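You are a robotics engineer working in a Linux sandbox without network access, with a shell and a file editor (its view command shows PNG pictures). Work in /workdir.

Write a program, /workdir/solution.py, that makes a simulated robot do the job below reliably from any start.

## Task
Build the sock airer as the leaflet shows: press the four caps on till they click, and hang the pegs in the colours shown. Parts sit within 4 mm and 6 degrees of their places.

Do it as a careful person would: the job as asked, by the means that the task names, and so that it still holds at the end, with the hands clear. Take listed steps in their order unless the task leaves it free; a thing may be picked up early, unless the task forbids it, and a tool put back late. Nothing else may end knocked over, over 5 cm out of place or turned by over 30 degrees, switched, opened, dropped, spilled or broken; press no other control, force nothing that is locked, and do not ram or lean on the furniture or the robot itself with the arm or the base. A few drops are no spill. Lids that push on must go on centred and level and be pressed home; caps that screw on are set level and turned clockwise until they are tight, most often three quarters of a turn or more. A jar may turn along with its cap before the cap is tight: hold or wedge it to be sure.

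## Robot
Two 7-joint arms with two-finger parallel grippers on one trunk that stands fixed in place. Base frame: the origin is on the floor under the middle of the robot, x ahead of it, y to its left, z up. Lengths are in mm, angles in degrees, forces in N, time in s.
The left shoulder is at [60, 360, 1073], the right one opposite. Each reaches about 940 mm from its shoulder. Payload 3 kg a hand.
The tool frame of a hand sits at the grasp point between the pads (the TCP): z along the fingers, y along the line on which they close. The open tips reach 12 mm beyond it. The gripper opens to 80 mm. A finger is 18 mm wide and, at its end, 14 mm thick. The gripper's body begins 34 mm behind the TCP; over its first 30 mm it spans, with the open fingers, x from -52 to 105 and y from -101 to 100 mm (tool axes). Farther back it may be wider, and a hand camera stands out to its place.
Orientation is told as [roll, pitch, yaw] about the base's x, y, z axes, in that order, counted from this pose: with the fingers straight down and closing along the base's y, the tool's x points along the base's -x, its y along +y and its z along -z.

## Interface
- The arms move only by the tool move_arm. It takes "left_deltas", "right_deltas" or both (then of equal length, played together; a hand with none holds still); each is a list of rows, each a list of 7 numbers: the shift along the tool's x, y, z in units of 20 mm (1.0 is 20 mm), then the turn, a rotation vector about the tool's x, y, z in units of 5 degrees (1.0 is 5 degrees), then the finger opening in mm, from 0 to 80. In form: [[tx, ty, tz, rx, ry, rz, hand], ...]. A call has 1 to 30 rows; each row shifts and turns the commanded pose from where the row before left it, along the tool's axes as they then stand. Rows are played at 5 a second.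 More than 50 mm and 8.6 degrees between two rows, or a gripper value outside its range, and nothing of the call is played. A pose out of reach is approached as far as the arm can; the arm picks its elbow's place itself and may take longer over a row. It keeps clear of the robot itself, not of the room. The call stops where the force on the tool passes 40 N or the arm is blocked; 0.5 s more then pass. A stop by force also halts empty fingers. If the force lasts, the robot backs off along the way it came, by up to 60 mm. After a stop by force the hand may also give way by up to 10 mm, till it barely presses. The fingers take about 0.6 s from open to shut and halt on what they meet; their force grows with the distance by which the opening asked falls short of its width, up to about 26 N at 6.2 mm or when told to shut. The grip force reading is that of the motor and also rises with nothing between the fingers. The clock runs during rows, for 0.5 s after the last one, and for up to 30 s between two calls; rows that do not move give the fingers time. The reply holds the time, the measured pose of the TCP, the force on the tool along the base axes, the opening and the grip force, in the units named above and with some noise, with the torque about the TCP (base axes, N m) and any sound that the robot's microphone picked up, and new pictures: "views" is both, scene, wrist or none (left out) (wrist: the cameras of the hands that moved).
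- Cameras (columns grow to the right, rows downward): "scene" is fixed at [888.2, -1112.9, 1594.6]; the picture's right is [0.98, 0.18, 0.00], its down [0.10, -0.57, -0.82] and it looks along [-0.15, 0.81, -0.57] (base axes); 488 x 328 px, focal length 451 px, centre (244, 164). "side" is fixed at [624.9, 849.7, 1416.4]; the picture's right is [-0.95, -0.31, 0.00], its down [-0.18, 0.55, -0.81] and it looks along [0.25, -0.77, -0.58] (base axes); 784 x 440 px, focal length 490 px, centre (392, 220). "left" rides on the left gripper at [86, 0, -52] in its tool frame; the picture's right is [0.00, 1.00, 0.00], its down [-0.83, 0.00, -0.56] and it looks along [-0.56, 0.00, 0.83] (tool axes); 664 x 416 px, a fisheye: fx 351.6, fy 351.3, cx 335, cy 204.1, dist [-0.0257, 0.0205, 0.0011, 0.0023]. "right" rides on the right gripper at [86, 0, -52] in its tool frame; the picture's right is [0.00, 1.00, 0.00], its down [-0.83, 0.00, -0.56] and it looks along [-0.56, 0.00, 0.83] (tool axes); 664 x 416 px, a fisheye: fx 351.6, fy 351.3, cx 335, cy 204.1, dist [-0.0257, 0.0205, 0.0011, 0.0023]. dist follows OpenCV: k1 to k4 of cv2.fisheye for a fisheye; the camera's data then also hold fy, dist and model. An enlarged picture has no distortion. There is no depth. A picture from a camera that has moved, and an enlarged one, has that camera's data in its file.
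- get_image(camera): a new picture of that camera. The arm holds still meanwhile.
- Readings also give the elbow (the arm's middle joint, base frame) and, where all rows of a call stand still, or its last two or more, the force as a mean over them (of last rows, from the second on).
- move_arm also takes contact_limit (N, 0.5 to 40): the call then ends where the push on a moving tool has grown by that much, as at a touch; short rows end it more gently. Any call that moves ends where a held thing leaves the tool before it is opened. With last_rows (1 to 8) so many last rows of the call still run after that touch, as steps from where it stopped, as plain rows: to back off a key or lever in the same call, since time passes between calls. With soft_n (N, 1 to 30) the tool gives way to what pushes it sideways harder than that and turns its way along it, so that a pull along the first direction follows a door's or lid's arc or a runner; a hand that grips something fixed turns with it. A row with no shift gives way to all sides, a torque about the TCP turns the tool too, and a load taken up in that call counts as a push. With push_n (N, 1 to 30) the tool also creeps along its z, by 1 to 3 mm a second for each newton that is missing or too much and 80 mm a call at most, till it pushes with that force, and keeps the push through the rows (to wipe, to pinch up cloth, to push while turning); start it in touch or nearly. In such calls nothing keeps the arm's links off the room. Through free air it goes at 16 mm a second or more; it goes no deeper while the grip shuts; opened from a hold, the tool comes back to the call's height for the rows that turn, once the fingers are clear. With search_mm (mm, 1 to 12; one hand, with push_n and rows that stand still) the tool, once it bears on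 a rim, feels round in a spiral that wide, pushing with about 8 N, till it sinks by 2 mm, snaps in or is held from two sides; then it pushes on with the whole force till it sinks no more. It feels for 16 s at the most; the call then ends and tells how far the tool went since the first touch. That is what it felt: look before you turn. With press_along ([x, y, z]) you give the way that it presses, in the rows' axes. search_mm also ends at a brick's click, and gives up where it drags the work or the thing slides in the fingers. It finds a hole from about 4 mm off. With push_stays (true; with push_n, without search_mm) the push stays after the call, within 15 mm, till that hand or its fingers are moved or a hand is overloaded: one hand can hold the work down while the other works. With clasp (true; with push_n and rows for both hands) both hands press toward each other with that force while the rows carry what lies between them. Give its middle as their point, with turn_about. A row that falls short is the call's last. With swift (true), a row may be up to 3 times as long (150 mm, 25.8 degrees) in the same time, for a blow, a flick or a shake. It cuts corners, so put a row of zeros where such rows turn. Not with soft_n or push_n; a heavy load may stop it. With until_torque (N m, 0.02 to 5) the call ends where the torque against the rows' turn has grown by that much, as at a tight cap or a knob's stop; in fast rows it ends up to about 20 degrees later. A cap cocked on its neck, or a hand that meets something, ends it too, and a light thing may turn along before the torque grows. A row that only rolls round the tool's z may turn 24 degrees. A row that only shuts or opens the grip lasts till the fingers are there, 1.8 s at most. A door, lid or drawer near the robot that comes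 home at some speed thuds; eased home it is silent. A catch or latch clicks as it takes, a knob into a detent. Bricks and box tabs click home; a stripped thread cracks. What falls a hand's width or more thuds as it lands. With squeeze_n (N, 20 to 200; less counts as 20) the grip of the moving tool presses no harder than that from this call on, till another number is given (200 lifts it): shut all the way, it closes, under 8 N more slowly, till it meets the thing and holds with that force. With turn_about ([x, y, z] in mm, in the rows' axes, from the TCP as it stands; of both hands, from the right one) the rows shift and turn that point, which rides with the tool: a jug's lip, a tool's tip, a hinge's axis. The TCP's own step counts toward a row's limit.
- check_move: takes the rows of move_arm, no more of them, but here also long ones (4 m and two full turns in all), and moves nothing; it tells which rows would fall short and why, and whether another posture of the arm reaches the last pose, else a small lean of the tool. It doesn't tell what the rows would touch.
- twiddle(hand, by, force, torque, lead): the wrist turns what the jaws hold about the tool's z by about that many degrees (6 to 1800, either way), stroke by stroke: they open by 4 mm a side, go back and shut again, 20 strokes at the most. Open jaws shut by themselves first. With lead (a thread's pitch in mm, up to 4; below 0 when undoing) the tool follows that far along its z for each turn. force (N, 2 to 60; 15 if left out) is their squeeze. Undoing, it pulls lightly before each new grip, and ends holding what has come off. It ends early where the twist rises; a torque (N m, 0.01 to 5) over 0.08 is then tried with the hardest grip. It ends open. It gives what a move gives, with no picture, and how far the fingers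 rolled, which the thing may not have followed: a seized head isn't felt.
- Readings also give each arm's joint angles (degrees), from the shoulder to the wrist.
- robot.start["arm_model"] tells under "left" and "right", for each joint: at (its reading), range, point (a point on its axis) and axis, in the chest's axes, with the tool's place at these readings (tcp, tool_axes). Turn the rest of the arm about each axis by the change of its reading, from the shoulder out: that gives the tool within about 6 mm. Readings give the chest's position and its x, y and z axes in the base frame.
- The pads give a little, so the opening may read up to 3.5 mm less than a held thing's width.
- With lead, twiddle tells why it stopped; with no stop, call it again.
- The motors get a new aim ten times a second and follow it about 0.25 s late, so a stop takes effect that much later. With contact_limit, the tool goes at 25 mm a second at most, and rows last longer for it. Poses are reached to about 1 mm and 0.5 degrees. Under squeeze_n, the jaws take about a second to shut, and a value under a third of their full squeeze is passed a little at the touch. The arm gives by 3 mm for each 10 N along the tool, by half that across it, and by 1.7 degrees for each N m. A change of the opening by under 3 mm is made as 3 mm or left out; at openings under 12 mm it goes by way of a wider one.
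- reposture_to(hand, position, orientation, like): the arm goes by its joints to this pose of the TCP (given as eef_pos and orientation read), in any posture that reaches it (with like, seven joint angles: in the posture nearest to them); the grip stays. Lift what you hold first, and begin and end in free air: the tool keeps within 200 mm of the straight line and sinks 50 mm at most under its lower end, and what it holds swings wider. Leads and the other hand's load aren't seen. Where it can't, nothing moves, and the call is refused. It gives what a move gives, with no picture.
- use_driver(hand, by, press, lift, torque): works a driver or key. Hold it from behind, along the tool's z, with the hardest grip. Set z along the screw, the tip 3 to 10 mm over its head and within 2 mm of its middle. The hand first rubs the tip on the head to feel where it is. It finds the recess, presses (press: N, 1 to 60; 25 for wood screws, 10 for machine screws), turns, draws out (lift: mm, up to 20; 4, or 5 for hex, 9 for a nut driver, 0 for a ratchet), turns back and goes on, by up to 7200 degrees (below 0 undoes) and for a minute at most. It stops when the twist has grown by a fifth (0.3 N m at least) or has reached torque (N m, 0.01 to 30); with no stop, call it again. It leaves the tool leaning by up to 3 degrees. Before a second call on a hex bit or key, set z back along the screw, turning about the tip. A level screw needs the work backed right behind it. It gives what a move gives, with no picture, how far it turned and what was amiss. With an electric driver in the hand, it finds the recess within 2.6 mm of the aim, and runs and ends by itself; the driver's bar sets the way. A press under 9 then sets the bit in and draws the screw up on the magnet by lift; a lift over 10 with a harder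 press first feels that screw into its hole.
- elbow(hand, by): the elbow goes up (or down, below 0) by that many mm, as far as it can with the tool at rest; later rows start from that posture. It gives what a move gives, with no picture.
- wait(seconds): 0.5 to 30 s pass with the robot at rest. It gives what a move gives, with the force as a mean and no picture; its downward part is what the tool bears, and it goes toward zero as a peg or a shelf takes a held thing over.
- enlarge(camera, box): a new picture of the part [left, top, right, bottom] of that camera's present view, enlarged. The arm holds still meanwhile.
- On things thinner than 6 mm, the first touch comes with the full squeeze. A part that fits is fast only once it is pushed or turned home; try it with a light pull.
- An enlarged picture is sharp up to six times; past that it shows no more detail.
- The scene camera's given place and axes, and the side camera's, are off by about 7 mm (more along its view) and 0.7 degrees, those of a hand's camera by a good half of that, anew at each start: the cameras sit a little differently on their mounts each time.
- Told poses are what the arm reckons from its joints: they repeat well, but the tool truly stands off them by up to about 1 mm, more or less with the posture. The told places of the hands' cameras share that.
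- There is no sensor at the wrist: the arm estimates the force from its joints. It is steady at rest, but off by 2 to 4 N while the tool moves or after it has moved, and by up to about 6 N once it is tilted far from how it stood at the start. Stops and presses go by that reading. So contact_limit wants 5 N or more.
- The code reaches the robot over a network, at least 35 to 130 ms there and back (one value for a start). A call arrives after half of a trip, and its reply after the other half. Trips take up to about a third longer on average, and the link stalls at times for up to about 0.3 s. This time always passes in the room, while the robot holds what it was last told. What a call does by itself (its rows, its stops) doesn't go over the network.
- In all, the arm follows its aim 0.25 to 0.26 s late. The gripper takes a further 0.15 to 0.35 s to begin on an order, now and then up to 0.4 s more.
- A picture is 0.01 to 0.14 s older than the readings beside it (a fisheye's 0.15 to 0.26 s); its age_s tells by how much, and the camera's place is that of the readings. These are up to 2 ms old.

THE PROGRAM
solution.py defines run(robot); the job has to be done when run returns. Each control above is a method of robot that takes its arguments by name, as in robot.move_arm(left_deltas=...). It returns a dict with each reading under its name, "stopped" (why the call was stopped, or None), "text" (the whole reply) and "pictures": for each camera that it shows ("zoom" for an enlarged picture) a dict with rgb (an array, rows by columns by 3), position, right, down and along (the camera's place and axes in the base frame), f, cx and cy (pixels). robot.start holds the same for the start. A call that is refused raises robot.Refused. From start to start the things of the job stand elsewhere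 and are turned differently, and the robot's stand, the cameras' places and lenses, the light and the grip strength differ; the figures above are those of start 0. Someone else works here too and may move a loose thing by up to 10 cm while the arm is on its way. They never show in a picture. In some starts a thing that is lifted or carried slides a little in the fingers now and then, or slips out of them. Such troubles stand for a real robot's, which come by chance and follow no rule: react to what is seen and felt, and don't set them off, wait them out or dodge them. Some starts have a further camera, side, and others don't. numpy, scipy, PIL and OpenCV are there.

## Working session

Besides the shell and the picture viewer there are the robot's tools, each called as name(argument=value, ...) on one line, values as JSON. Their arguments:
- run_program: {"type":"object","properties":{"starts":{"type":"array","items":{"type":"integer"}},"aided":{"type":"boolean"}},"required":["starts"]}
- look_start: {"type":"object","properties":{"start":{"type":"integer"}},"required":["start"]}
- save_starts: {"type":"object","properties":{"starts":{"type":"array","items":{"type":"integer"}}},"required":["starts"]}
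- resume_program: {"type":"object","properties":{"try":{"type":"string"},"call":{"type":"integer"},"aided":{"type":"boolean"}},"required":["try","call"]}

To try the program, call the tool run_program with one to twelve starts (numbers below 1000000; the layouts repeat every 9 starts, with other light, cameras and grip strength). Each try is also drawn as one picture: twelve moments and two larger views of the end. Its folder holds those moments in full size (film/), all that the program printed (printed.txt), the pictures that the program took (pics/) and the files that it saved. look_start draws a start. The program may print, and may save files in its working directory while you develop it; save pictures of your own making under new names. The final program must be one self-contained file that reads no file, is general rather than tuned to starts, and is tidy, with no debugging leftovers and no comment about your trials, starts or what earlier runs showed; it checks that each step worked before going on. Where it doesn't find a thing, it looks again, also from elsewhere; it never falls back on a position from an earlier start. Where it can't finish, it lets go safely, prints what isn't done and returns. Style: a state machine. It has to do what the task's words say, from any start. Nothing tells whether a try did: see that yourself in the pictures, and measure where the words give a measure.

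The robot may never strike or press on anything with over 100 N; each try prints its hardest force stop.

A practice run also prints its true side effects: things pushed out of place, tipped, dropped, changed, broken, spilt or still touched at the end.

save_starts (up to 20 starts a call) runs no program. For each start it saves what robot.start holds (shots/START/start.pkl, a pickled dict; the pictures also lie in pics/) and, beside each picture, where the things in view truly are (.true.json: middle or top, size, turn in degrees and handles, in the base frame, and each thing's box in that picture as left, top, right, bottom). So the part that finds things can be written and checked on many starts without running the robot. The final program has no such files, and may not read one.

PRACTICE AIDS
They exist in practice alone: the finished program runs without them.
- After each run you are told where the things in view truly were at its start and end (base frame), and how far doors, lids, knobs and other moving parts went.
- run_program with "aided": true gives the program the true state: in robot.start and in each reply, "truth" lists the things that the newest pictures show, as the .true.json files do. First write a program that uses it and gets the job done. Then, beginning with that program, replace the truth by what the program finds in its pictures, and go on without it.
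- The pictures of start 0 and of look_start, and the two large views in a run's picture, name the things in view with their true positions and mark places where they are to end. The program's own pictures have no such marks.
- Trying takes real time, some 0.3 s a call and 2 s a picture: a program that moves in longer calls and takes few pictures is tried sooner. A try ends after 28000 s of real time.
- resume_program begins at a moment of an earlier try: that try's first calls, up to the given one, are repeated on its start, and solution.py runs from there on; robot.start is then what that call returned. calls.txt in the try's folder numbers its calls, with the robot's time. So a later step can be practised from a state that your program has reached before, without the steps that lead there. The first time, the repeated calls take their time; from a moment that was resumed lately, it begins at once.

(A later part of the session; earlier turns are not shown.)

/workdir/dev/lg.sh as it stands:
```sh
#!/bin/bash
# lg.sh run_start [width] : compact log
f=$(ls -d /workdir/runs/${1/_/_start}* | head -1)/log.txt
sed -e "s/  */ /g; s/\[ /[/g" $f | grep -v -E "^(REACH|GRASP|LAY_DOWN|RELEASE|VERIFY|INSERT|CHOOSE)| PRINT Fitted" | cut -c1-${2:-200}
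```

resume_program(try="018_start8", call=536, aided=true)

```text
start 8: the program ran to its end; ended at 1676 s after 270 calls; force stops 0; side effects: none; picture: runs/028_start8/film.png
truly, at the start (base frame, mm): teal airer base middle [857.0, 19.0, 758.0], turned -77.0 degrees; white airer leg middle [830.0, 210.0, 748.0], turned -90.0 degrees; white airer leg middle [814.0, 272.0, 748.0], turned -89.0 degrees; white airer leg middle [821.0, 322.0, 748.0], turned -93.0 degrees; white airer leg middle [822.0, 394.0, 748.0], turned -85.0 degrees; grey end rail middle [624.0, 257.0, 746.0], turned -2.0 degrees; wooden peg bar middle [633.0, -105.0, 746.0], turned -89.0 degrees; grey end rail middle [667.0, 275.0, 746.0], turned -2.0 degrees; wooden peg bar middle [681.0, -27.0, 746.0], turned -88.0 degrees; red dolly peg middle [833.0, -236.0, 786.0], turned -83.0 degrees; red dolly peg middle [791.0, -286.0, 786.0], turned -83.0 degrees; yellow dolly peg middle [780.0, -197.0, 786.0], turned -83.0 degrees; yellow dolly peg middle [844.0, -325.0, 786.0], turned -83.0 degrees; purple dolly peg middle [797.0, -331.0, 786.0], turned -83.0 degrees; purple dolly peg middle [828.0, -191.0, 786.0], turned -83.0 degrees; blue dolly peg middle [839.0, -281.0, 786.0], turned -83.0 degrees
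truly, at the end (base frame, mm): teal airer base middle [689.0, 9.0, 758.0], turned -91.0 degrees; white airer leg middle [764.0, 136.0, 852.0], turned 179.0 degrees; white airer leg middle [615.0, -118.0, 852.0], turned 179.0 degrees; white airer leg middle [618.0, 138.0, 852.0], turned 179.0 degrees; white airer leg middle [760.0, -120.0, 852.0], turned -91.0 degrees; grey end rail middle [691.0, 136.0, 926.0], turned -91.0 degrees; wooden peg bar middle [616.0, 10.0, 938.0], turned -90.0 degrees; grey end rail middle [687.0, -118.0, 926.0], turned -91.0 degrees; wooden peg bar middle [762.0, 8.0, 938.0], turned -91.0 degrees; red dolly peg middle [617.0, 34.0, 917.0], turned -83.0 degrees; red dolly peg middle [617.0, 85.0, 917.0], turned -23.0 degrees; yellow dolly peg middle [780.0, -197.0, 786.0], turned -83.0 degrees; yellow dolly peg middle [747.0, 2.0, 754.0], turned -23.0 degrees; purple dolly peg middle [762.0, 82.0, 917.0], turned -16.0 degrees; purple dolly peg middle [762.0, 32.0, 917.0], turned -83.0 degrees; blue dolly peg middle [761.0, -68.0, 917.0], turned -82.0 degrees
#612 Setback in LAY_DOWN: the peg has slipped from the right hand
#636 Setback in FISH: the fingers missed the peg
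#660 Setback in FISH: the fingers missed the peg
#771 Setback in ALIGN: the peg has slipped from the right hand
#789 Setback in MAKE_ROOM: no hand can fetch the blue peg
halt make_room no hand can fetch the blue peg
halted at 806
```

```bash
cd /workdir/dev; ./lg.sh 028_8 190 | grep -v -E "^(ALIGN|SIGHT|LOOK)" | head -130
```

```text
RECOVER #536 t=0
TAKE_STOCK #547 t=872
 STOCK {'peg': 2} base [690.3 -0.3] 0 cpu 9
 FALLEN peg yellow [752.5 -1.6 754.6] axis [46. 88. 5.] askew
TAKE_STOCK #555 t=898
 STOCK {'peg': 2} base [687.9 2.3] 0 cpu 8
 FALLEN peg yellow [752.5 -1.3 754.8] axis [46. 88. 5.] askew
RETRIEVE #555 t=898
MAKE_ROOM #555 t=898
 HAUL right [687.9 2.3] 0 -> [688. 143.] 0 cpu 22
MOVE_BASE #555 t=898
 #559 t=940 r 8.0 [687.7, -125.1, 935.3] F [-0.2, 1.1, 1.1] w 44.0 
TAKE_STOCK #572 t=963
 STOCK {'peg': 2} base [687.9 133.9] 0 cpu 7
 FALLEN peg yellow [753.6 131.4 754.1] axis [46. 88. 6.] askew
TAKE_STOCK #578 t=980
 STOCK {'peg': 2} base [687.6 134.7] 0 cpu 10
 FALLEN peg yellow [753.4 131.2 754.4] axis [47. 88. 4.] askew
RETRIEVE #578 t=980
MAKE_ROOM #578 t=980
 HAUL left [687.6 134.7] 0 -> [767.3 54.4] -90 cpu 19
MOVE_BASE #578 t=980
 #581 t=1017 l 8.0 [614.7, 134.9, 940.7] F [-0.1, 0.7, 0.3] w 80.1 
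TAKE_STOCK #593 t=1043
 STOCK {'peg': 2} base [770.2 56.2] -88 cpu 8
 FALLEN peg yellow [775.2 -6. 755.1] axis [93. -36. 7.] askew
TAKE_STOCK #599 t=1062
 STOCK {'peg': 2} base [770.4 55.3] -88 cpu 10
 FALLEN peg yellow [776.1 -6.3 754.6] axis [93. -35. 6.] askew
RETRIEVE #599 t=1062
MAKE_ROOM #599 t=1062
RETRIEVE #599 t=1062
 PLAN right peg (742,-23) y47 l-50 -> SPOT (644,-281) y-120 l36 m53 o32/32 cpu 3s
 fit #602 peg 0.93/94 e0.9 moved [1. 1.4 -0.8] [0.1 -0.3 -0.5] 
 #607 t=1096 r 8.0 [743.0, -23.2, 958.9] F [-1.5, -1.0, -1.3] w 22.8 
 #612 t=1104 r [706.8, -181.1, 982.7] F [0.7, 0.2, -1.0] w 0.0 STOPPED stopped in row 15 (right hand): the held thing left the tool; the commanded pose is now the measured one HEARD thud
 TROUBLE the peg has slipped from the right hand
 PRINT Setback in LAY_DOWN: the peg has slipped from the right hand
RECOVER #612 t=1104
TAKE_STOCK #623 t=1121
 STOCK {'peg': 3} base [770. 56.2] -88 cpu 9
 FALLEN peg blue [694.2 -81.4 748.2] axis [50. -86. 6.] 
 FALLEN peg yellow [775.5 -6. 755.1] axis [93. -36. 7.] askew
TAKE_STOCK #629 t=1142
 STOCK {'peg': 3} base [770.2 54.8] -88 cpu 14
 FALLEN peg blue [693.2 -80.6 748.2] axis [49. -87. 6.] 
 FALLEN peg yellow [775.9 -6.4 755.2] axis [94. -35. 6.] askew
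RETRIEVE #629 t=1142
 WAY 27 [742.9 -9.2 764.6] [755.5 -91.3 830.9]
 PLAN right peg (742,-9) y-68 l48 -> SPOT (673,-230) y-120 l48 m30 o80/32 cpu 6s
FISH #629 t=1142
 #632 t=1176 r 10 [743.1, -9.4, 764.4] F [0.3, -1.6, -0.7] w 80.1 
 #633 t=1177 r [744.0, -7.0, 773.0] F [-4.0, 1.1, 13.0] w 0.0 
 #635 t=1180 r 10 [742.8, -10.3, 760.8] F [0.0, 0.9, 2.1] w 79.7 STOP 
 #636 t=1186 r 20 [755.9, -93.0, 829.8] F [0.5, 2.2, -2.1] w 79.7 
 TROUBLE the fingers missed the peg
 PRINT Setback in FISH: the fingers missed the peg
RECOVER #636 t=1186
TAKE_STOCK #645 t=1200
 STOCK {'peg': 3} base [770.5 56.1] -88 cpu 7
 FALLEN peg blue [694.2 -81.6 748.2] axis [50. -86. 6.] 
 FALLEN peg yellow [764.6 -12.4 754.4] axis [93. -36. 6.] askew
TAKE_STOCK #653 t=1228
 STOCK {'peg': 3} base [770.1 56.5] -88 cpu 13
 FALLEN peg blue [693.4 -80.7 748.2] axis [50. -86. 6.] 
 FALLEN peg yellow [765.3 -13. 754.9] axis [93. -36. 5.] askew
RETRIEVE #653 t=1228
 WAY 25 [742.5 -5.6 764.8] [708.3 -82.8 819.8]
 PLAN right peg (742,-5) y-67 l52 -> SPOT (677,-223) y-120 l52 m29 o44/32 cpu 5s
FISH #653 t=1228
 #656 t=1260 r 10 [742.9, -6.3, 764.8] F [0.7, 0.6, -2.1] w 43.7 
 #657 t=1262 r [743.7, -3.7, 772.4] F [-4.3, 1.2, 9.0] w 0.0 
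 #659 t=1264 r 10 [742.9, -6.3, 762.6] F [0.2, 0.6, -0.3] w 43.9 STOP 
 #660 t=1270 r 20 [708.5, -82.8, 820.5] F [1.0, -0.2, -2.8] w 43.9 
 TROUBLE the fingers missed the peg
 PRINT Setback in FISH: the fingers missed the peg
RECOVER #660 t=1270
TAKE_STOCK #669 t=1284
 STOCK {'peg': 3} base [770.5 55.9] -88 cpu 8
 FALLEN peg blue [694.1 -81.6 748.2] axis [50. -86. 6.] 
 FALLEN peg yellow [765.2 -10.8 754.6] axis [91. -41. 6.] askew
TAKE_STOCK #677 t=1311
 STOCK {'peg': 3} base [770.2 56.6] -88 cpu 12
 FALLEN peg blue [693.3 -80.4 748.2] axis [50. -86. 6.] 
 FALLEN peg yellow [765.8 -10.6 754.4] axis [91. -41. 6.] askew
RETRIEVE #677 t=1311
 PLAN right peg (698,-90) y-59 l36 -> SPOT (659,-254) y-120 l36 m45 o32/32 cpu 1s
 fit #680 peg 0.93/123 e0.7 moved [0.3 -0.2 0. ] [-0. -0. 0.1] 
 #685 t=1339 r 8.0 [699.9, -90.0, 759.6] F [0.3, -1.2, -0.7] w 32.3 
 #692 t=1349 r 8.0 [659.4, -255.7, 759.3] F [-1.2, -0.5, -0.5] w 10.7 
TAKE_STOCK #703 t=1367
 STOCK {'peg': 3} base [770.2 55.6] -88 cpu 12
 FALLEN peg blue [665. -246.4 748.2] axis [-50. -86. 6.] 
 FALLEN peg yellow [765.2 -10.9 754.8] axis [91. -41. 5.] askew
TAKE_STOCK #711 t=1398
 STOCK {'peg': 3} base [770.3 56.7] -88 cpu 16
 FALLEN peg blue [664.9 -246.1 748.2] axis [-51. -86. 6.] 
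 FALLEN peg yellow [765.1 -10.6 755. ] axis [91. -41. 6.] askew
BRING_HOME #711 t=1398
 HAUL left [770.3 56.7] -88 -> [690.4 134.4] 0 cpu 0
MOVE_BASE #711 t=1398
 #714 t=1420 l 8.0 [768.3, 129.6, 941.2] F [0.4, 1.5, -0.2] w 80.1 
TAKE_STOCK #726 t=1446
 STOCK {'peg': 3} base [689.6 132.9] -1 cpu 10
 FALLEN peg blue [665. -246.3 748.2] axis [-51. -86. 6.] 
 FALLEN peg yellow [749.8 124.8 754.1] axis [42. 90. 9.] askew
TAKE_STOCK #732 t=1466
 STOCK {'peg': 3} base [689.6 133.5] -1 cpu 11
 FALLEN peg blue [665. -246.3 748.2] axis [-51. -86. 6.] 
 FALLEN peg yellow [749.9 124.8 753.8] axis [43. 90. 6.] askew
BRING_HOME #732 t=1466
 HAUL left [689.6 133.5] -1 -> [688. 3.] -1 cpu 0
MOVE_BASE #732 t=1466
 #735 t=1484 l 8.0 [692.6, 261.4, 934.5] F [0.7, 0.3, -0.7] w 44.0 
TAKE_STOCK #749 t=1510
 STOCK {'peg': 3} base [687.9 6.7] -1 cpu 10
 FALLEN peg blue [664.8 -246.4 748.2] axis [-51. -86. 6.] 
 FALLEN peg yellow [746.8 0.9 753.1] axis [38. 92. 9.] askew
TAKE_STOCK #757 t=1537
 STOCK {'peg': 3} base [689.3 9. ] -1 cpu 12
 FALLEN peg blue [664.9 -246.4 748.2] axis [-51. -86. 6.] 
 FALLEN peg yellow [746.6 0.8 753.7] axis [39. 92. 7.] askew
 PLAN right peg (643,-281) y59 l-26 -> blue peg 3 of the far bar (755,-16) y179 l59 m53 o32/32 cpu 0s
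 fit #760 peg 0.90/52 e0.9 moved [1.3 2.2 -0. ] [0. -0. 0.2] 
 #765 t=1563 r 8.0 [644.8, -278.5, 757.4] F [0.6, 0.0, -0.6] w 32.3 
 #771 t=1569 r [702.3, -211.2, 1031.3] F [-0.5, -0.7, -1.8] w 0.0 STOPPED stopped in row 8 (right hand): the held thing left the tool; the commanded pose is now the measured one HEARD thud
 TROUBLE the peg has slipped from the right hand
 PRINT Setback in ALIGN: the peg has slipped from the right hand
RECOVER #771 t=1569
TAKE_STOCK #782 t=1587
```

View /workdir/runs/028_start8/film.png

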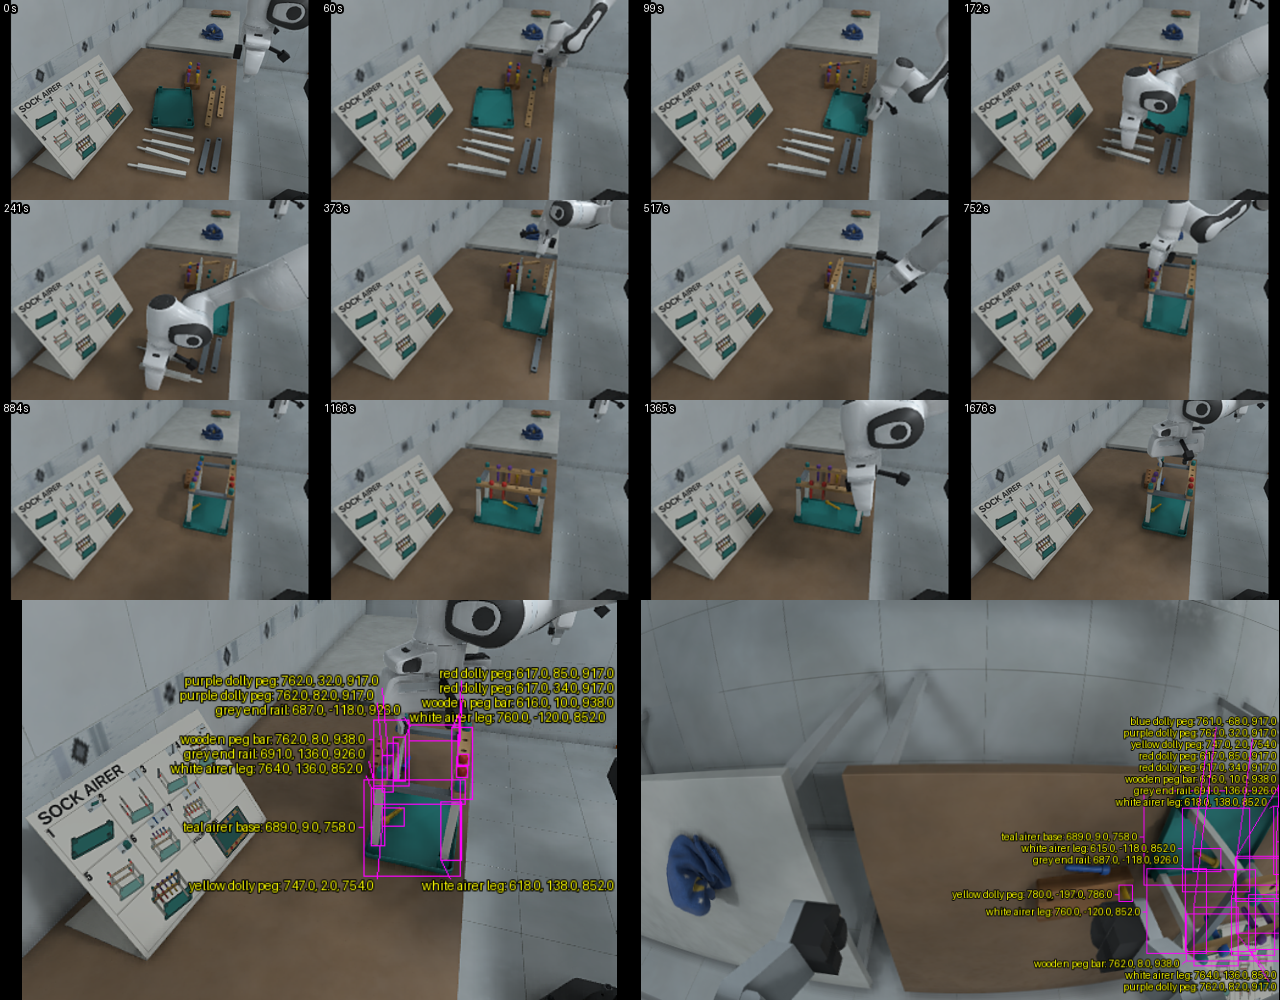

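```bash
cd /workdir; wc -l src/*.py; ls; ls dev; cat src/a_geometry.py src/b_kinematics.py src/c_shapes.py
```

```text
   149 src/a_geometry.py
   123 src/b_kinematics.py
   229 src/c_shapes.py
   218 src/d_vision.py
   187 src/e_arm.py
   307 src/f_finding.py
   200 src/g_scene.py
   415 src/h_planning.py
   130 src/hh_hauling.py
   176 src/hi_fishing.py
   535 src/i_builder.py
  2669 total
dev
pics
runs
shots
solution.py
src
src_ctx4
src_ctx7
src_ctx8a
start0
view
cal1.py
cal2.py
col.py
d1.py
dbg.py
dm.py
e1.py
e10.py
e11.py
e12.py
e13.py
e2.py
e3.py
e4.py
e5.py
e6.py
e7.py
e8.py
e9.py
e_b.npy
e_right0.npy
ed.py
f1.py
f2.py
f3.py
kfit.py
lay.py
layouts.pkl
ld.py
lg.sh
m1.log
m1.py
m2.log
m2.py
m3.py
m4.py
mk.py
mklay.py
mklay2.py
mock.log
mock.py
mont.py
multi.py
ov.py
p1.py
post.pkl
rf.py
s1.py
s2.py
sb.py
show.py
show.sh
st.py
t1.py
t10.py
t11.py
t12.py
t13.py
t14.py
t15.py
t16.py
t17.py
t18.py
t19.py
t2.py
t20.py
t21.py
t22.py
t3.py
t4.py
t5.py
t6.py
t7.py
t8.py
t9.py
tb.py
vt.py
w1.py
x1.py
x_haul.py
xlib.py
z.py
"""Builds the sock airer that the leaflet shows.

The job runs as a state machine (class Builder).  Lengths are in mm, angles in
degrees, poses are 4 x 4 matrices in the robot's base frame.
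"""
import itertools
from collections import Counter
from contextlib import contextmanager
from dataclasses import dataclass, field, replace
from enum import Enum, auto

import cv2
import numpy as np
from scipy.spatial.transform import Rotation

# --------------------------------------------------------------------------
# Geometry
# --------------------------------------------------------------------------

X, Y, UP = np.eye(3)
FINGERS_DOWN = np.diag([-1.0, 1.0, -1.0])


class Trouble(Exception):
    """A step did not work out; the state machine looks again and retries."""


def unit(v):
    v = np.asarray(v, float)
    return v / np.maximum(np.linalg.norm(v, axis=-1, keepdims=True), 1e-9)


def turn(axis, degrees):
    return Rotation.from_rotvec(np.radians(degrees) * np.asarray(axis, float)).as_matrix()


def pose_of(position=(0, 0, 0), axes=np.eye(3)):
    pose = np.eye(4)
    pose[:3, :3], pose[:3, 3] = axes, position
    return pose


def flat_pose(x, y, z, yaw):
    return pose_of((x, y, z), turn(UP, yaw))


def shifted(pose, by):
    pose = np.array(pose, float)
    pose[..., :3, 3] += by
    return pose


def raised(pose, by):
    return shifted(pose, by * UP)


def inverse(pose):
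    return np.linalg.inv(pose)


def place(pose, points):
    return np.asarray(points, float) @ pose[:3, :3].T + pose[:3, 3]


def heading(vector):
    return np.degrees(np.arctan2(vector[1], vector[0]))


def direction(degrees):
    return turn(UP, degrees) @ X


def wrapped(degrees, period=360.0):
    return (degrees + period / 2) % period - period / 2


def angle_between(a, b):
    return np.degrees(np.arccos(np.clip(unit(a) @ unit(b), -1, 1)))


def apart(a, b):
    """Distance and angle between two poses."""
    angle = Rotation.from_matrix(a[:3, :3].T @ b[:3, :3]).magnitude()
    return np.linalg.norm(a[:3, 3] - b[:3, 3]), np.degrees(angle)


def aligning(a, b):
    """The shortest rotation that takes direction a to direction b."""
    axis = np.cross(a, b)
    if np.linalg.norm(axis) < 1e-6:
        axis = np.cross(a, X if abs(unit(a)[0]) < 0.9 else Y)
    return turn(unit(axis), angle_between(a, b))


def hand_axes(yaw, lean=0.0):
    """Tool axes: straight down, turned by yaw, then leant so that the camera rises."""
    return turn(UP, yaw) @ turn(Y, lean) @ FINGERS_DOWN


def grid(*ranges):
    return np.array(list(itertools.product(*ranges)), float)


class Boxes:
    """A set of oriented boxes, for clearances and lines of sight."""
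    FAR = 110.0

    def __init__(self, items):
        self.poses = np.array([pose for pose, _ in items]).reshape(-1, 4, 4)
        self.halves = np.array([half for _, half in items], float).reshape(-1, 3)
        self.spans = np.einsum("nab,nb->na", np.abs(self.poses[:, :3, :3]), self.halves)

    def distance(self, points):
        """Signed distance from each point to the nearest box, up to FAR."""
        points = np.asarray(points, np.float32)
        flat = points.reshape(-1, 3)
        nearest = np.full(len(flat), self.FAR, np.float32)
        low, high = flat.min(0, initial=1e9) - self.FAR, flat.max(0, initial=-1e9) + self.FAR
        near = np.all((self.poses[:, :3, 3] + self.spans > low) & (self.poses[:, :3, 3] - self.spans < high), axis=1)
        for pose, half in zip(self.poses[near].astype(np.float32), self.halves[near].astype(np.float32)):
            a, b, c = (np.abs((flat - pose[:3, 3]) @ pose[:3, :3]) - half).T
            outside = np.sqrt(np.maximum(a, 0) ** 2 + np.maximum(b, 0) ** 2 + np.maximum(c, 0) ** 2)
            nearest = np.minimum(nearest, outside + np.minimum(np.maximum(np.maximum(a, b), c), 0))
        return nearest.reshape(points.shape[:-1])

    def first_hit(self, eye, rays, margin=0.0):
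        """How far each ray runs from the eye before it meets a box."""
        nearest = np.full(len(rays), 1e4)
        for pose, half in zip(self.poses, self.halves + margin):
            start, ray = (eye - pose[:3, 3]) @ pose[:3, :3], rays @ pose[:3, :3] + 1e-12
            a, b = (-half - start) / ray, (half - start) / ray
            enter, leave = np.minimum(a, b).max(1), np.maximum(a, b).min(1)
            nearest = np.where((enter < leave) & (leave > 0), np.minimum(enter, nearest), nearest)
        return nearest

    def hide(self, eye, points, margin=0.0):
        """Which points have a box between them and the eye."""
        return self.first_hit(eye, unit(points - eye), margin) < np.linalg.norm(points - eye, axis=1) - 1.5 * margin


def box(xs, ys, zs):
    """An axis-parallel box as (pose, half sizes)."""
    spans = np.array([xs, ys, zs], float)
    return pose_of(spans.mean(1)), np.abs(spans[:, 1] - spans[:, 0]) / 2


def placed_boxes(pose, items):
    return [(pose @ local, half) for local, half in items]


# --------------------------------------------------------------------------
# The arm's kinematics and bulk
# --------------------------------------------------------------------------

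TIP = 12.1            # how far the finger tips reach beyond the TCP
FINGER_HALF = 9.0     # half of a finger's width
REST_POSTURE = np.array([0.0, 30.0, 0.0, 120.0, 0.0, 40.0, 0.0])
ELBOW_BEND = 46.0     # least bend of the elbow; straighter, the arm sticks


def balls(points, radius):
    return np.c_[points, np.full(len(points), radius)]


def finger_balls(opening):
    tips = grid((-7, 0, 7), (2, 7, 12.4), (10.1, 4, -3))
    shanks = grid((-6, 6), (5, 16), (-14,)), grid((-6, 6), (8, 22), (-27,))
    one = np.vstack([balls(tips, 2), balls(shanks[0], 5), balls(shanks[1], 6)])
    one[:, 1] += opening / 2
    return np.vstack([one, one * (1, -1, 1, 1)])


PALM_BALLS = np.vstack([
    balls(grid((-9, 9), np.linspace(-88, 88, 9), (-48,)), 14),
    balls(grid((0,), np.linspace(-72, 72, 5), (-78,)), 32),
    balls(grid((-38,), (-14, 14), (-58, -78, -98)), 15),
    [(92, 0, -62, 21), (70, 0, -82, 11), (50, 0, -96, 11)],
    balls(grid((0,), (0,), (-130, -170, -210, -245)), 52),
    balls(grid((0,), (-60, 60), (-122,)), 30)])


def hand_boxes(opening):
    """What the hand hides from its own camera, in the tool frame."""
    items = [box((-32, 32), (-102, 102), (-105, -38)), box((-18, 18), (-102, 102), (-40, -33))]
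    for side in (1, -1):
        inner = opening / 2
        items.append(box((-9.5, 9.5), (side * inner, side * (inner + 14.5)), (-10, 9.5)))
        items.append(box((-11, 11), (side * (inner + 6), side * (inner + 28)), (-36, -6)))
    return items


class Kinematics:
    """Forward and inverse kinematics of one arm, for many poses at a time."""

    def __init__(self, model, chest, inward):
        self.at = np.array(model["at"], float)
        self.low, self.high = np.array(model["range"], float).T
        self.points = place(chest, model["point"])
        self.axes = unit(np.array(model["axis"]) @ chest[:3, :3].T)
        axes = Rotation.from_matrix(np.array(model["tool_axes"]).T).as_matrix()
        self.tool = chest @ pose_of(model["tcp"], axes)
        self.shoulder = self.points[0]
        self.link_balls = self._link_balls(inward)

    def _link_balls(self, inward):
        """Balls round the forearm and wrist; the forearm's strut lies on the inner side."""
        wrist, back = self.points[5], unit(self.points[3] - self.points[5])
        along = self.axes[4] * np.sign(self.axes[4] @ back)
        strut = self.axes[5] * np.sign(self.axes[5] @ self.axes[3]) * inward
        spots = [(0, -5, 58), (0, 35, 58), (0, 75, 55), (55, 85, 42), (110, 80, 40), (165, 55, 52),
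                 (215, 10, 62), (280, 0, 62), (345, 0, 62)]
        items = [(*(wrist + a * along + b * strut), r) for a, b, r in spots]
        return np.array(items + [(*(self.points[3] + b * strut), 68) for b in (-50, 50)])

    def links(self, joints):
        """The motion of each link from the model's posture: (7, n, 4, 4)."""
        motion, result = np.broadcast_to(np.eye(4), (len(joints), 4, 4)), []
        for point, axis, angle in zip(self.points, self.axes, np.radians(joints - self.at).T):
            cross = np.cross(np.eye(3), axis)
            step = np.tile(np.eye(4), (len(joints), 1, 1))
            step[:, :3, :3] += (np.sin(angle)[:, None, None] * cross
                                + (1 - np.cos(angle))[:, None, None] * (cross @ cross))
            step[:, :3, 3] = point - step[:, :3, :3] @ point
            motion = motion @ step
            result.append(motion)
        return np.array(result)

    def _linearised(self, joints, poses):
        links = self.links(joints)
        tool = links[-1] @ self.tool
        axes = np.einsum("jnab,jb->nja", links[:, :, :3, :3], self.axes)
        points = np.einsum("jnab,jb->nja", links[:, :, :3, :3], self.points)
        points += links[:, :, :3, 3].transpose(1, 0, 2)
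        jacobian = np.concatenate([np.cross(axes, tool[:, None, :3, 3] - points) / 400, axes], 2)
        turns = Rotation.from_matrix(poses[:, :3, :3] @ tool[:, :3, :3].transpose(0, 2, 1)).as_rotvec()
        return jacobian.transpose(0, 2, 1), np.c_[(poses[:, :3, 3] - tool[:, :3, 3]) / 400, turns]

    def first_guess(self, poses):
        joints = np.tile(self.at, (len(poses), 1))
        joints[:, :6] = (0, 35, 0, 95, 0, 50)
        offset = poses[:, :3, 3] - self.shoulder
        joints[:, 0] = np.degrees(np.arctan2(offset[:, 1], offset[:, 0])) * np.sign(self.axes[0][2])
        links = self.links(joints)
        change = (links[-1] @ self.tool)[:, :3, :3].transpose(0, 2, 1) @ poses[:, :3, :3]
        roll = np.degrees(np.arctan2(change[:, 1, 0] - change[:, 0, 1], change[:, 0, 0] + change[:, 1, 1]))
        middle = (self.low[6] + self.high[6]) / 2
        roll *= np.sign(self.axes[6] @ self.tool[:3, 2])
        joints[:, 6] = middle + wrapped(joints[:, 6] + roll - middle)
        return joints

    def solve(self, poses, guess=None, rounds=30):
        """The postures that the arm would take at these poses, and their margins in degrees."""
        poses = np.asarray(poses)
        joints = self.first_guess(poses) if guess is None else np.array(guess, float)
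        for _ in range(rounds):
            jacobian, error = self._linearised(joints, poses)
            pull = -0.4 * np.radians(joints - REST_POSTURE)
            rest = error - np.einsum("nab,nb->na", jacobian, pull)
            gram = jacobian @ jacobian.transpose(0, 2, 1) + 1e-4 * np.eye(6)
            step = pull + np.einsum("nab,na->nb", jacobian, np.linalg.solve(gram, rest[..., None])[..., 0])
            joints += np.degrees(step / np.maximum(1, np.abs(step).max(1, keepdims=True) / 0.35))
            joints[:, 3] = np.maximum(joints[:, 3], ELBOW_BEND - 10)
        margins = np.minimum(joints - self.low, self.high - joints).min(1) - 8
        margins = np.minimum(margins, joints[:, 3] - ELBOW_BEND)
        missed = np.linalg.norm(self._linearised(joints, poses)[1], axis=1) > 0.02
        return joints, np.where(missed, -90.0, margins)

    def arm_balls(self, joints):
        """Centres of the forearm's balls in these postures: (n, balls, 3)."""
        forearm = self.links(joints)[4]
        return self.link_balls[:, :3] @ forearm[:, :3, :3].transpose(0, 2, 1) + forearm[:, None, :3, 3]


# --------------------------------------------------------------------------
# The parts of the kit
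# --------------------------------------------------------------------------

TABLE = 740.0
TRAY_HALF = np.array([95.8, 151.0])
TRAY_FLOOR, TRAY_RIM, SOCKET_TOP = 6.0, 16.6, 35.8
SOCKET_X, SOCKET_Y, SOCKET_HALF, MOUTH_HALF = 73.0, 128.0, 11.4, 8.3
LEG_SHOULDER, LEG_LENGTH = 174.0, 212.0
SLAT = 12.0           # thickness of rails and bars
PEG_HOLES = (75.0, 25.0, -25.0, -75.0)
PEG_NECK, PEG_LENGTH, PEG_IN_BLOCK = 68.0, 84.0, 4.0
CAP_HEIGHT = 19.5
BLOCK_HEIGHT, BLOCK_MARGIN = 32.0, 28.0
LEAFLET_HEIGHT = 270.0
ROWS = {"far": SOCKET_X, "near": -SOCKET_X}
SIDES = {"right": -SOCKET_Y, "left": SOCKET_Y}

# Colours as log(R/G) and log(B/G) less those of the table, and how far they may stray.
COLOURS = {
    "table": (0.0, 0.0, 0.10), "teal": (-1.05, 0.21, 0.62), "white": (-0.20, 0.20, 0.15),
    "grey": (-0.27, 0.28, 0.17), "wood": (0.03, -0.15, 0.11), "red": (0.90, 0.10, 0.42),
    "yellow": (0.03, -1.05, 0.55), "purple": (0.17, 0.85, 0.36), "blue": (-0.58, 0.73, 0.36)}
PEG_COLOURS = ("red", "yellow", "purple", "blue")


def ring(radius, z, centre=(0, 0), count=32):
    angles = np.linspace(0, 2 * np.pi, count, endpoint=False)
    return np.c_[centre[0] + radius * np.cos(angles), centre[1] + radius * np.sin(angles), np.full(count, z)]


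def lathe(*profile):
    return np.vstack([ring(radius, z) for radius, z in profile])


def rounded(half_x, half_y, radius, z):
    """The corners of a rectangle with rounded corners, counter-clockwise."""
    arcs = []
    for quarter, (sx, sy) in enumerate(((1, 1), (-1, 1), (-1, -1), (1, -1))):
        angles = np.radians(90 * quarter + np.linspace(0, 90, 5))
        arcs.append(np.c_[sx * (half_x - radius) + radius * np.cos(angles),
                          sy * (half_y - radius) + radius * np.sin(angles), np.full(5, z)])
    return np.vstack(arcs)


def along_loop(corners, spacing):
    """Evenly spaced points on a closed line, and its tangents there."""
    loop = np.vstack([corners, corners[:1]])
    steps = np.diff(loop, axis=0)
    run = np.r_[0, np.cumsum(np.linalg.norm(steps, axis=1))]
    at = np.arange(spacing / 2, run[-1], spacing)
    index = np.searchsorted(run, at) - 1
    return loop[index] + unit(steps[index]) * (at - run[index])[:, None], unit(steps[index])


def face_edges(loops):
    """Edge points of a flat face, as rows of point, way out of the face, and face normal."""
    rows = []
    for corners, spacing, is_hole, normal in loops:
        points, tangents = along_loop(corners, spacing)
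        out = np.cross(tangents, UP) * (-1 if is_hole else 1)
        rows.append(np.c_[points, out, np.tile(normal, (len(points), 1))])
    return np.vstack(rows)


@dataclass
class Shape:
    """What a part looks like and how much room it takes, in its own frame."""
    solids: list                 # convex pieces, for the outline
    boxes: list                  # for clearances and lines of sight
    creases: np.ndarray = field(default_factory=lambda: np.zeros((0, 9)))
    axis: int = 2                # the long axis, or the axis of a round part
    width: float = 0.0           # across the fingers

    def __post_init__(self):
        self.corners = np.vstack(self.solids or [self.creases[:, :3]])
        self.centre = (self.corners.min(0) + self.corners.max(0)) / 2
        skins = [place(pose, grid(*[np.linspace(-h, h, max(2, int(h / 7) + 1)) for h in half]))
                 for pose, half in self.boxes]
        self.skin = np.vstack(skins or [self.corners])
        self.length = np.ptp(self.corners[:, self.axis])
        self.core = self.centre + np.outer(np.linspace(-0.45, 0.45, 19), self.length * np.eye(3)[self.axis])


def tiles(corners, along_x, along_y):
    """Cuts a slab into pieces, which stay convex in a fisheye's picture."""
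    xs, ys = (np.linspace(corners[:, k].min(), corners[:, k].max(), n + 1) for k, n in enumerate((along_x, along_y)))
    return [np.unique(np.clip(corners, (xs[i], ys[j], -1e3), (xs[i + 1], ys[j + 1], 1e3)), axis=0)
            for i in range(along_x) for j in range(along_y)]


def slat_shape(half_length, half_width, holes):
    loops = []
    for side in (1, -1):
        z = side * SLAT / 2
        loops.append((rounded(half_length, half_width, 6, z), 4.0, False, side * UP))
        loops += [(ring(radius, z, (x, 0)), 1.3, True, side * UP) for x, radius in holes]
    body = np.vstack([rounded(half_length, half_width, 6, z) for z in (-SLAT / 2, SLAT / 2)])
    bulk = box((-half_length, half_length), (-half_width, half_width), (-SLAT / 2, SLAT / 2))
    return Shape(tiles(body, 5, 1), [bulk], face_edges(loops), axis=0, width=2 * half_width)


def socket_edges():
    """The edges round a socket's top, and those at the foot of the chamfer in its mouth."""
    rows = []
    for out in map(direction, (0, 90, 180, 270)):
        across = np.linspace(-0.9, 0.9, 14)[:, None] * np.cross(UP, out)
        rows.append(np.c_[SOCKET_HALF * (out + across) + SOCKET_TOP * UP, np.tile((*-UP, *out), (14, 1))])
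        rows.append(np.c_[MOUTH_HALF * (out + across) + (SOCKET_TOP - 1.7) * UP,
                          np.tile((*-out, *unit(UP - out)), (14, 1))])
    return np.vstack(rows)


def base_shape():
    hx, hy = TRAY_HALF
    levels = ((3.5, 0.0), (2.6, 2.0), (0.0, TRAY_RIM - 1.2), (1.0, TRAY_RIM))
    tray = np.vstack([rounded(hx - inset, hy - inset, 11 - inset, z) for inset, z in levels])
    solids, creases = tiles(tray, 3, 5), []
    boxes = [box((-hx, hx), (-hy, hy), (0, TRAY_FLOOR))]
    for side in (1, -1):
        boxes.append(box((side * (hx - 3), side * hx), (-hy, hy), (0, TRAY_RIM)))
        boxes.append(box((-hx, hx), (side * (hy - 3), side * hy), (0, TRAY_RIM)))
    for x, y in grid((SOCKET_X, -SOCKET_X), (SOCKET_Y, -SOCKET_Y)):
        xs, ys = (x - SOCKET_HALF, x + SOCKET_HALF), (y - SOCKET_HALF, y + SOCKET_HALF)
        solids.append(grid(xs, ys, (TRAY_FLOOR, SOCKET_TOP)))
        boxes.append(box(xs, ys, (0, SOCKET_TOP)))
        creases.append(socket_edges() + np.r_[x, y, np.zeros(7)])
    return Shape(solids, boxes, np.vstack(creases), axis=1)


def leg_shape():
    def square(half, *heights):
        return grid((-half, half), (-half, half), heights)
    solids = [np.vstack([square(6, 0), square(8, 3, 60)]), square(8, 60, 120), square(8, 120, LEG_SHOULDER),
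              lathe((5, LEG_SHOULDER), (5, LEG_LENGTH - 6), (1.9, LEG_LENGTH))]
    boxes = [box((-8, 8), (-8, 8), (0, LEG_SHOULDER)), box((-5, 5), (-5, 5), (LEG_SHOULDER, LEG_LENGTH))]
    return Shape(solids, boxes, width=16.0)


def peg_shape(sunk=0.0):
    tip = ((5.9, sunk),) if sunk else ((3.2, 0), (5, 4), (5.9, 9))
    solids = [lathe(*tip, (5.9, PEG_NECK)),
              lathe((8.8, PEG_NECK), (10, PEG_NECK + 2), (10, PEG_LENGTH - 4.6), (7, PEG_LENGTH))]
    boxes = [box((-5.5, 5.5), (-5.5, 5.5), (0, PEG_NECK)), box((-9.5, 9.5), (-9.5, 9.5), (PEG_NECK, PEG_LENGTH))]
    return Shape(solids, boxes, width=20.0)


def cap_shape():
    solid = lathe((9.9, 0), (9.9, CAP_HEIGHT - 4.2), (8.6, CAP_HEIGHT - 1.7), (6.7, CAP_HEIGHT))
    bore = face_edges([(ring(6, 0), 1.3, True, -UP)])
    return Shape([solid], [box((-9.5, 9.5), (-9.5, 9.5), (0, CAP_HEIGHT))], bore, width=20.0)


def finger_shape(opening):
    """The edges of the black pads and grey fingers; the way out leads to the darker side."""
    edges = (((9, 9.45, -4.7), (9, 9.45, 8.3), -Y), ((9, 14.25, -4.7), (9, 14.25, 8.3), Y),
             ((9, 2.5, 9.3), (9, 8.4, 9.3), -UP), ((9, 10.4, 9.3), (9, 13.2, 9.3), UP),
             ((-9, 3, -5.6), (-9, 7.5, -5.6), UP), ((9, 16.7, -7.55), (9, 24.7, -20.05), (0, 0.84, 0.54)))
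    rows = []
    for start, end, out in edges:
        points = np.linspace(start, end, int(np.linalg.norm(np.subtract(end, start)) / 0.7))
        rows.append(np.c_[points + opening / 2 * Y, np.tile((*out, *X), (len(points), 1))])
    rows = np.vstack(rows)
    return Shape([], [], np.vstack([rows, rows * np.tile((1, -1, 1), 3)]))


SHAPES = {
    "base": base_shape(), "leg": leg_shape(), "peg": peg_shape(), "cap": cap_shape(),
    "rail": slat_shape(86, 11, [(SOCKET_X, 5.7), (-SOCKET_X, 5.7)]),
    "bar": slat_shape(141, 13, [(SOCKET_Y, 5.5), (-SOCKET_Y, 5.5)] + [(x, 6.4) for x in PEG_HOLES])}
PEG_ABOVE_BLOCK = peg_shape(BLOCK_HEIGHT - PEG_IN_BLOCK)
KIT_COLOURS = {"base": "teal", "leg": "white", "rail": "grey", "bar": "wood", "cap": "teal"}


# How a part can rest on a level surface: its pose above that surface.
ON_ITS_SIDE = turn(Y, -90)
RESTING = {
    "base": [np.eye(4)], "rail": [pose_of(SLAT / 2 * UP)], "bar": [pose_of(SLAT / 2 * UP)],
    "leg": [pose_of((LEG_LENGTH / 2, 0, 8), ON_ITS_SIDE)],
    "cap": [np.eye(4), pose_of((CAP_HEIGHT / 2, 0, 10), ON_ITS_SIDE), pose_of(CAP_HEIGHT * UP, turn(Y, 180))],
    "peg": [pose_of(PEG_IN_BLOCK * UP), pose_of((PEG_LENGTH / 2, 0, 5.5), turn(Y, -86.3))]}
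# No grasp turns a cap from its top right onto its side, so it is let go at a tilt and tips over.
TIPPING_CAP = pose_of((8, 0, 16.5), turn(Y, -120))
LAID_DOWN = {**RESTING, "cap": RESTING["cap"][:2] + [TIPPING_CAP], "peg": RESTING["peg"][1:]}


@dataclass(eq=False)
class Part:
    kind: str
    colour: str
    pose: np.ndarray
    askew: bool = False      # it has fallen on something, and is not level on the table

    @property
    def shape(self):
        return SHAPES[self.kind]

    @property
    def centre(self):
        return place(self.pose, self.shape.centre)

    @property
    def boxes(self):
        return placed_boxes(self.pose, self.shape.boxes)

    @property
    def skin(self):
        return place(self.pose, self.shape.skin)

    @property
    def core(self):
        return place(self.pose, self.shape.core)

    @property
    def upright(self):
        return self.pose[2, 2] > 0.9

    @property
    def in_block(self):
        return self.kind == "peg" and self.upright and not self.askew

    @property
    def off_level(self):
        """How far the part is from resting on the table."""
        return min(np.abs(self.core - place(resting, self.shape.core) - TABLE)[:, 2].max() for resting in RESTING[self.kind])

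    def is_like(self, other):
        return (self.kind, self.colour) == (other.kind, other.colour)
```

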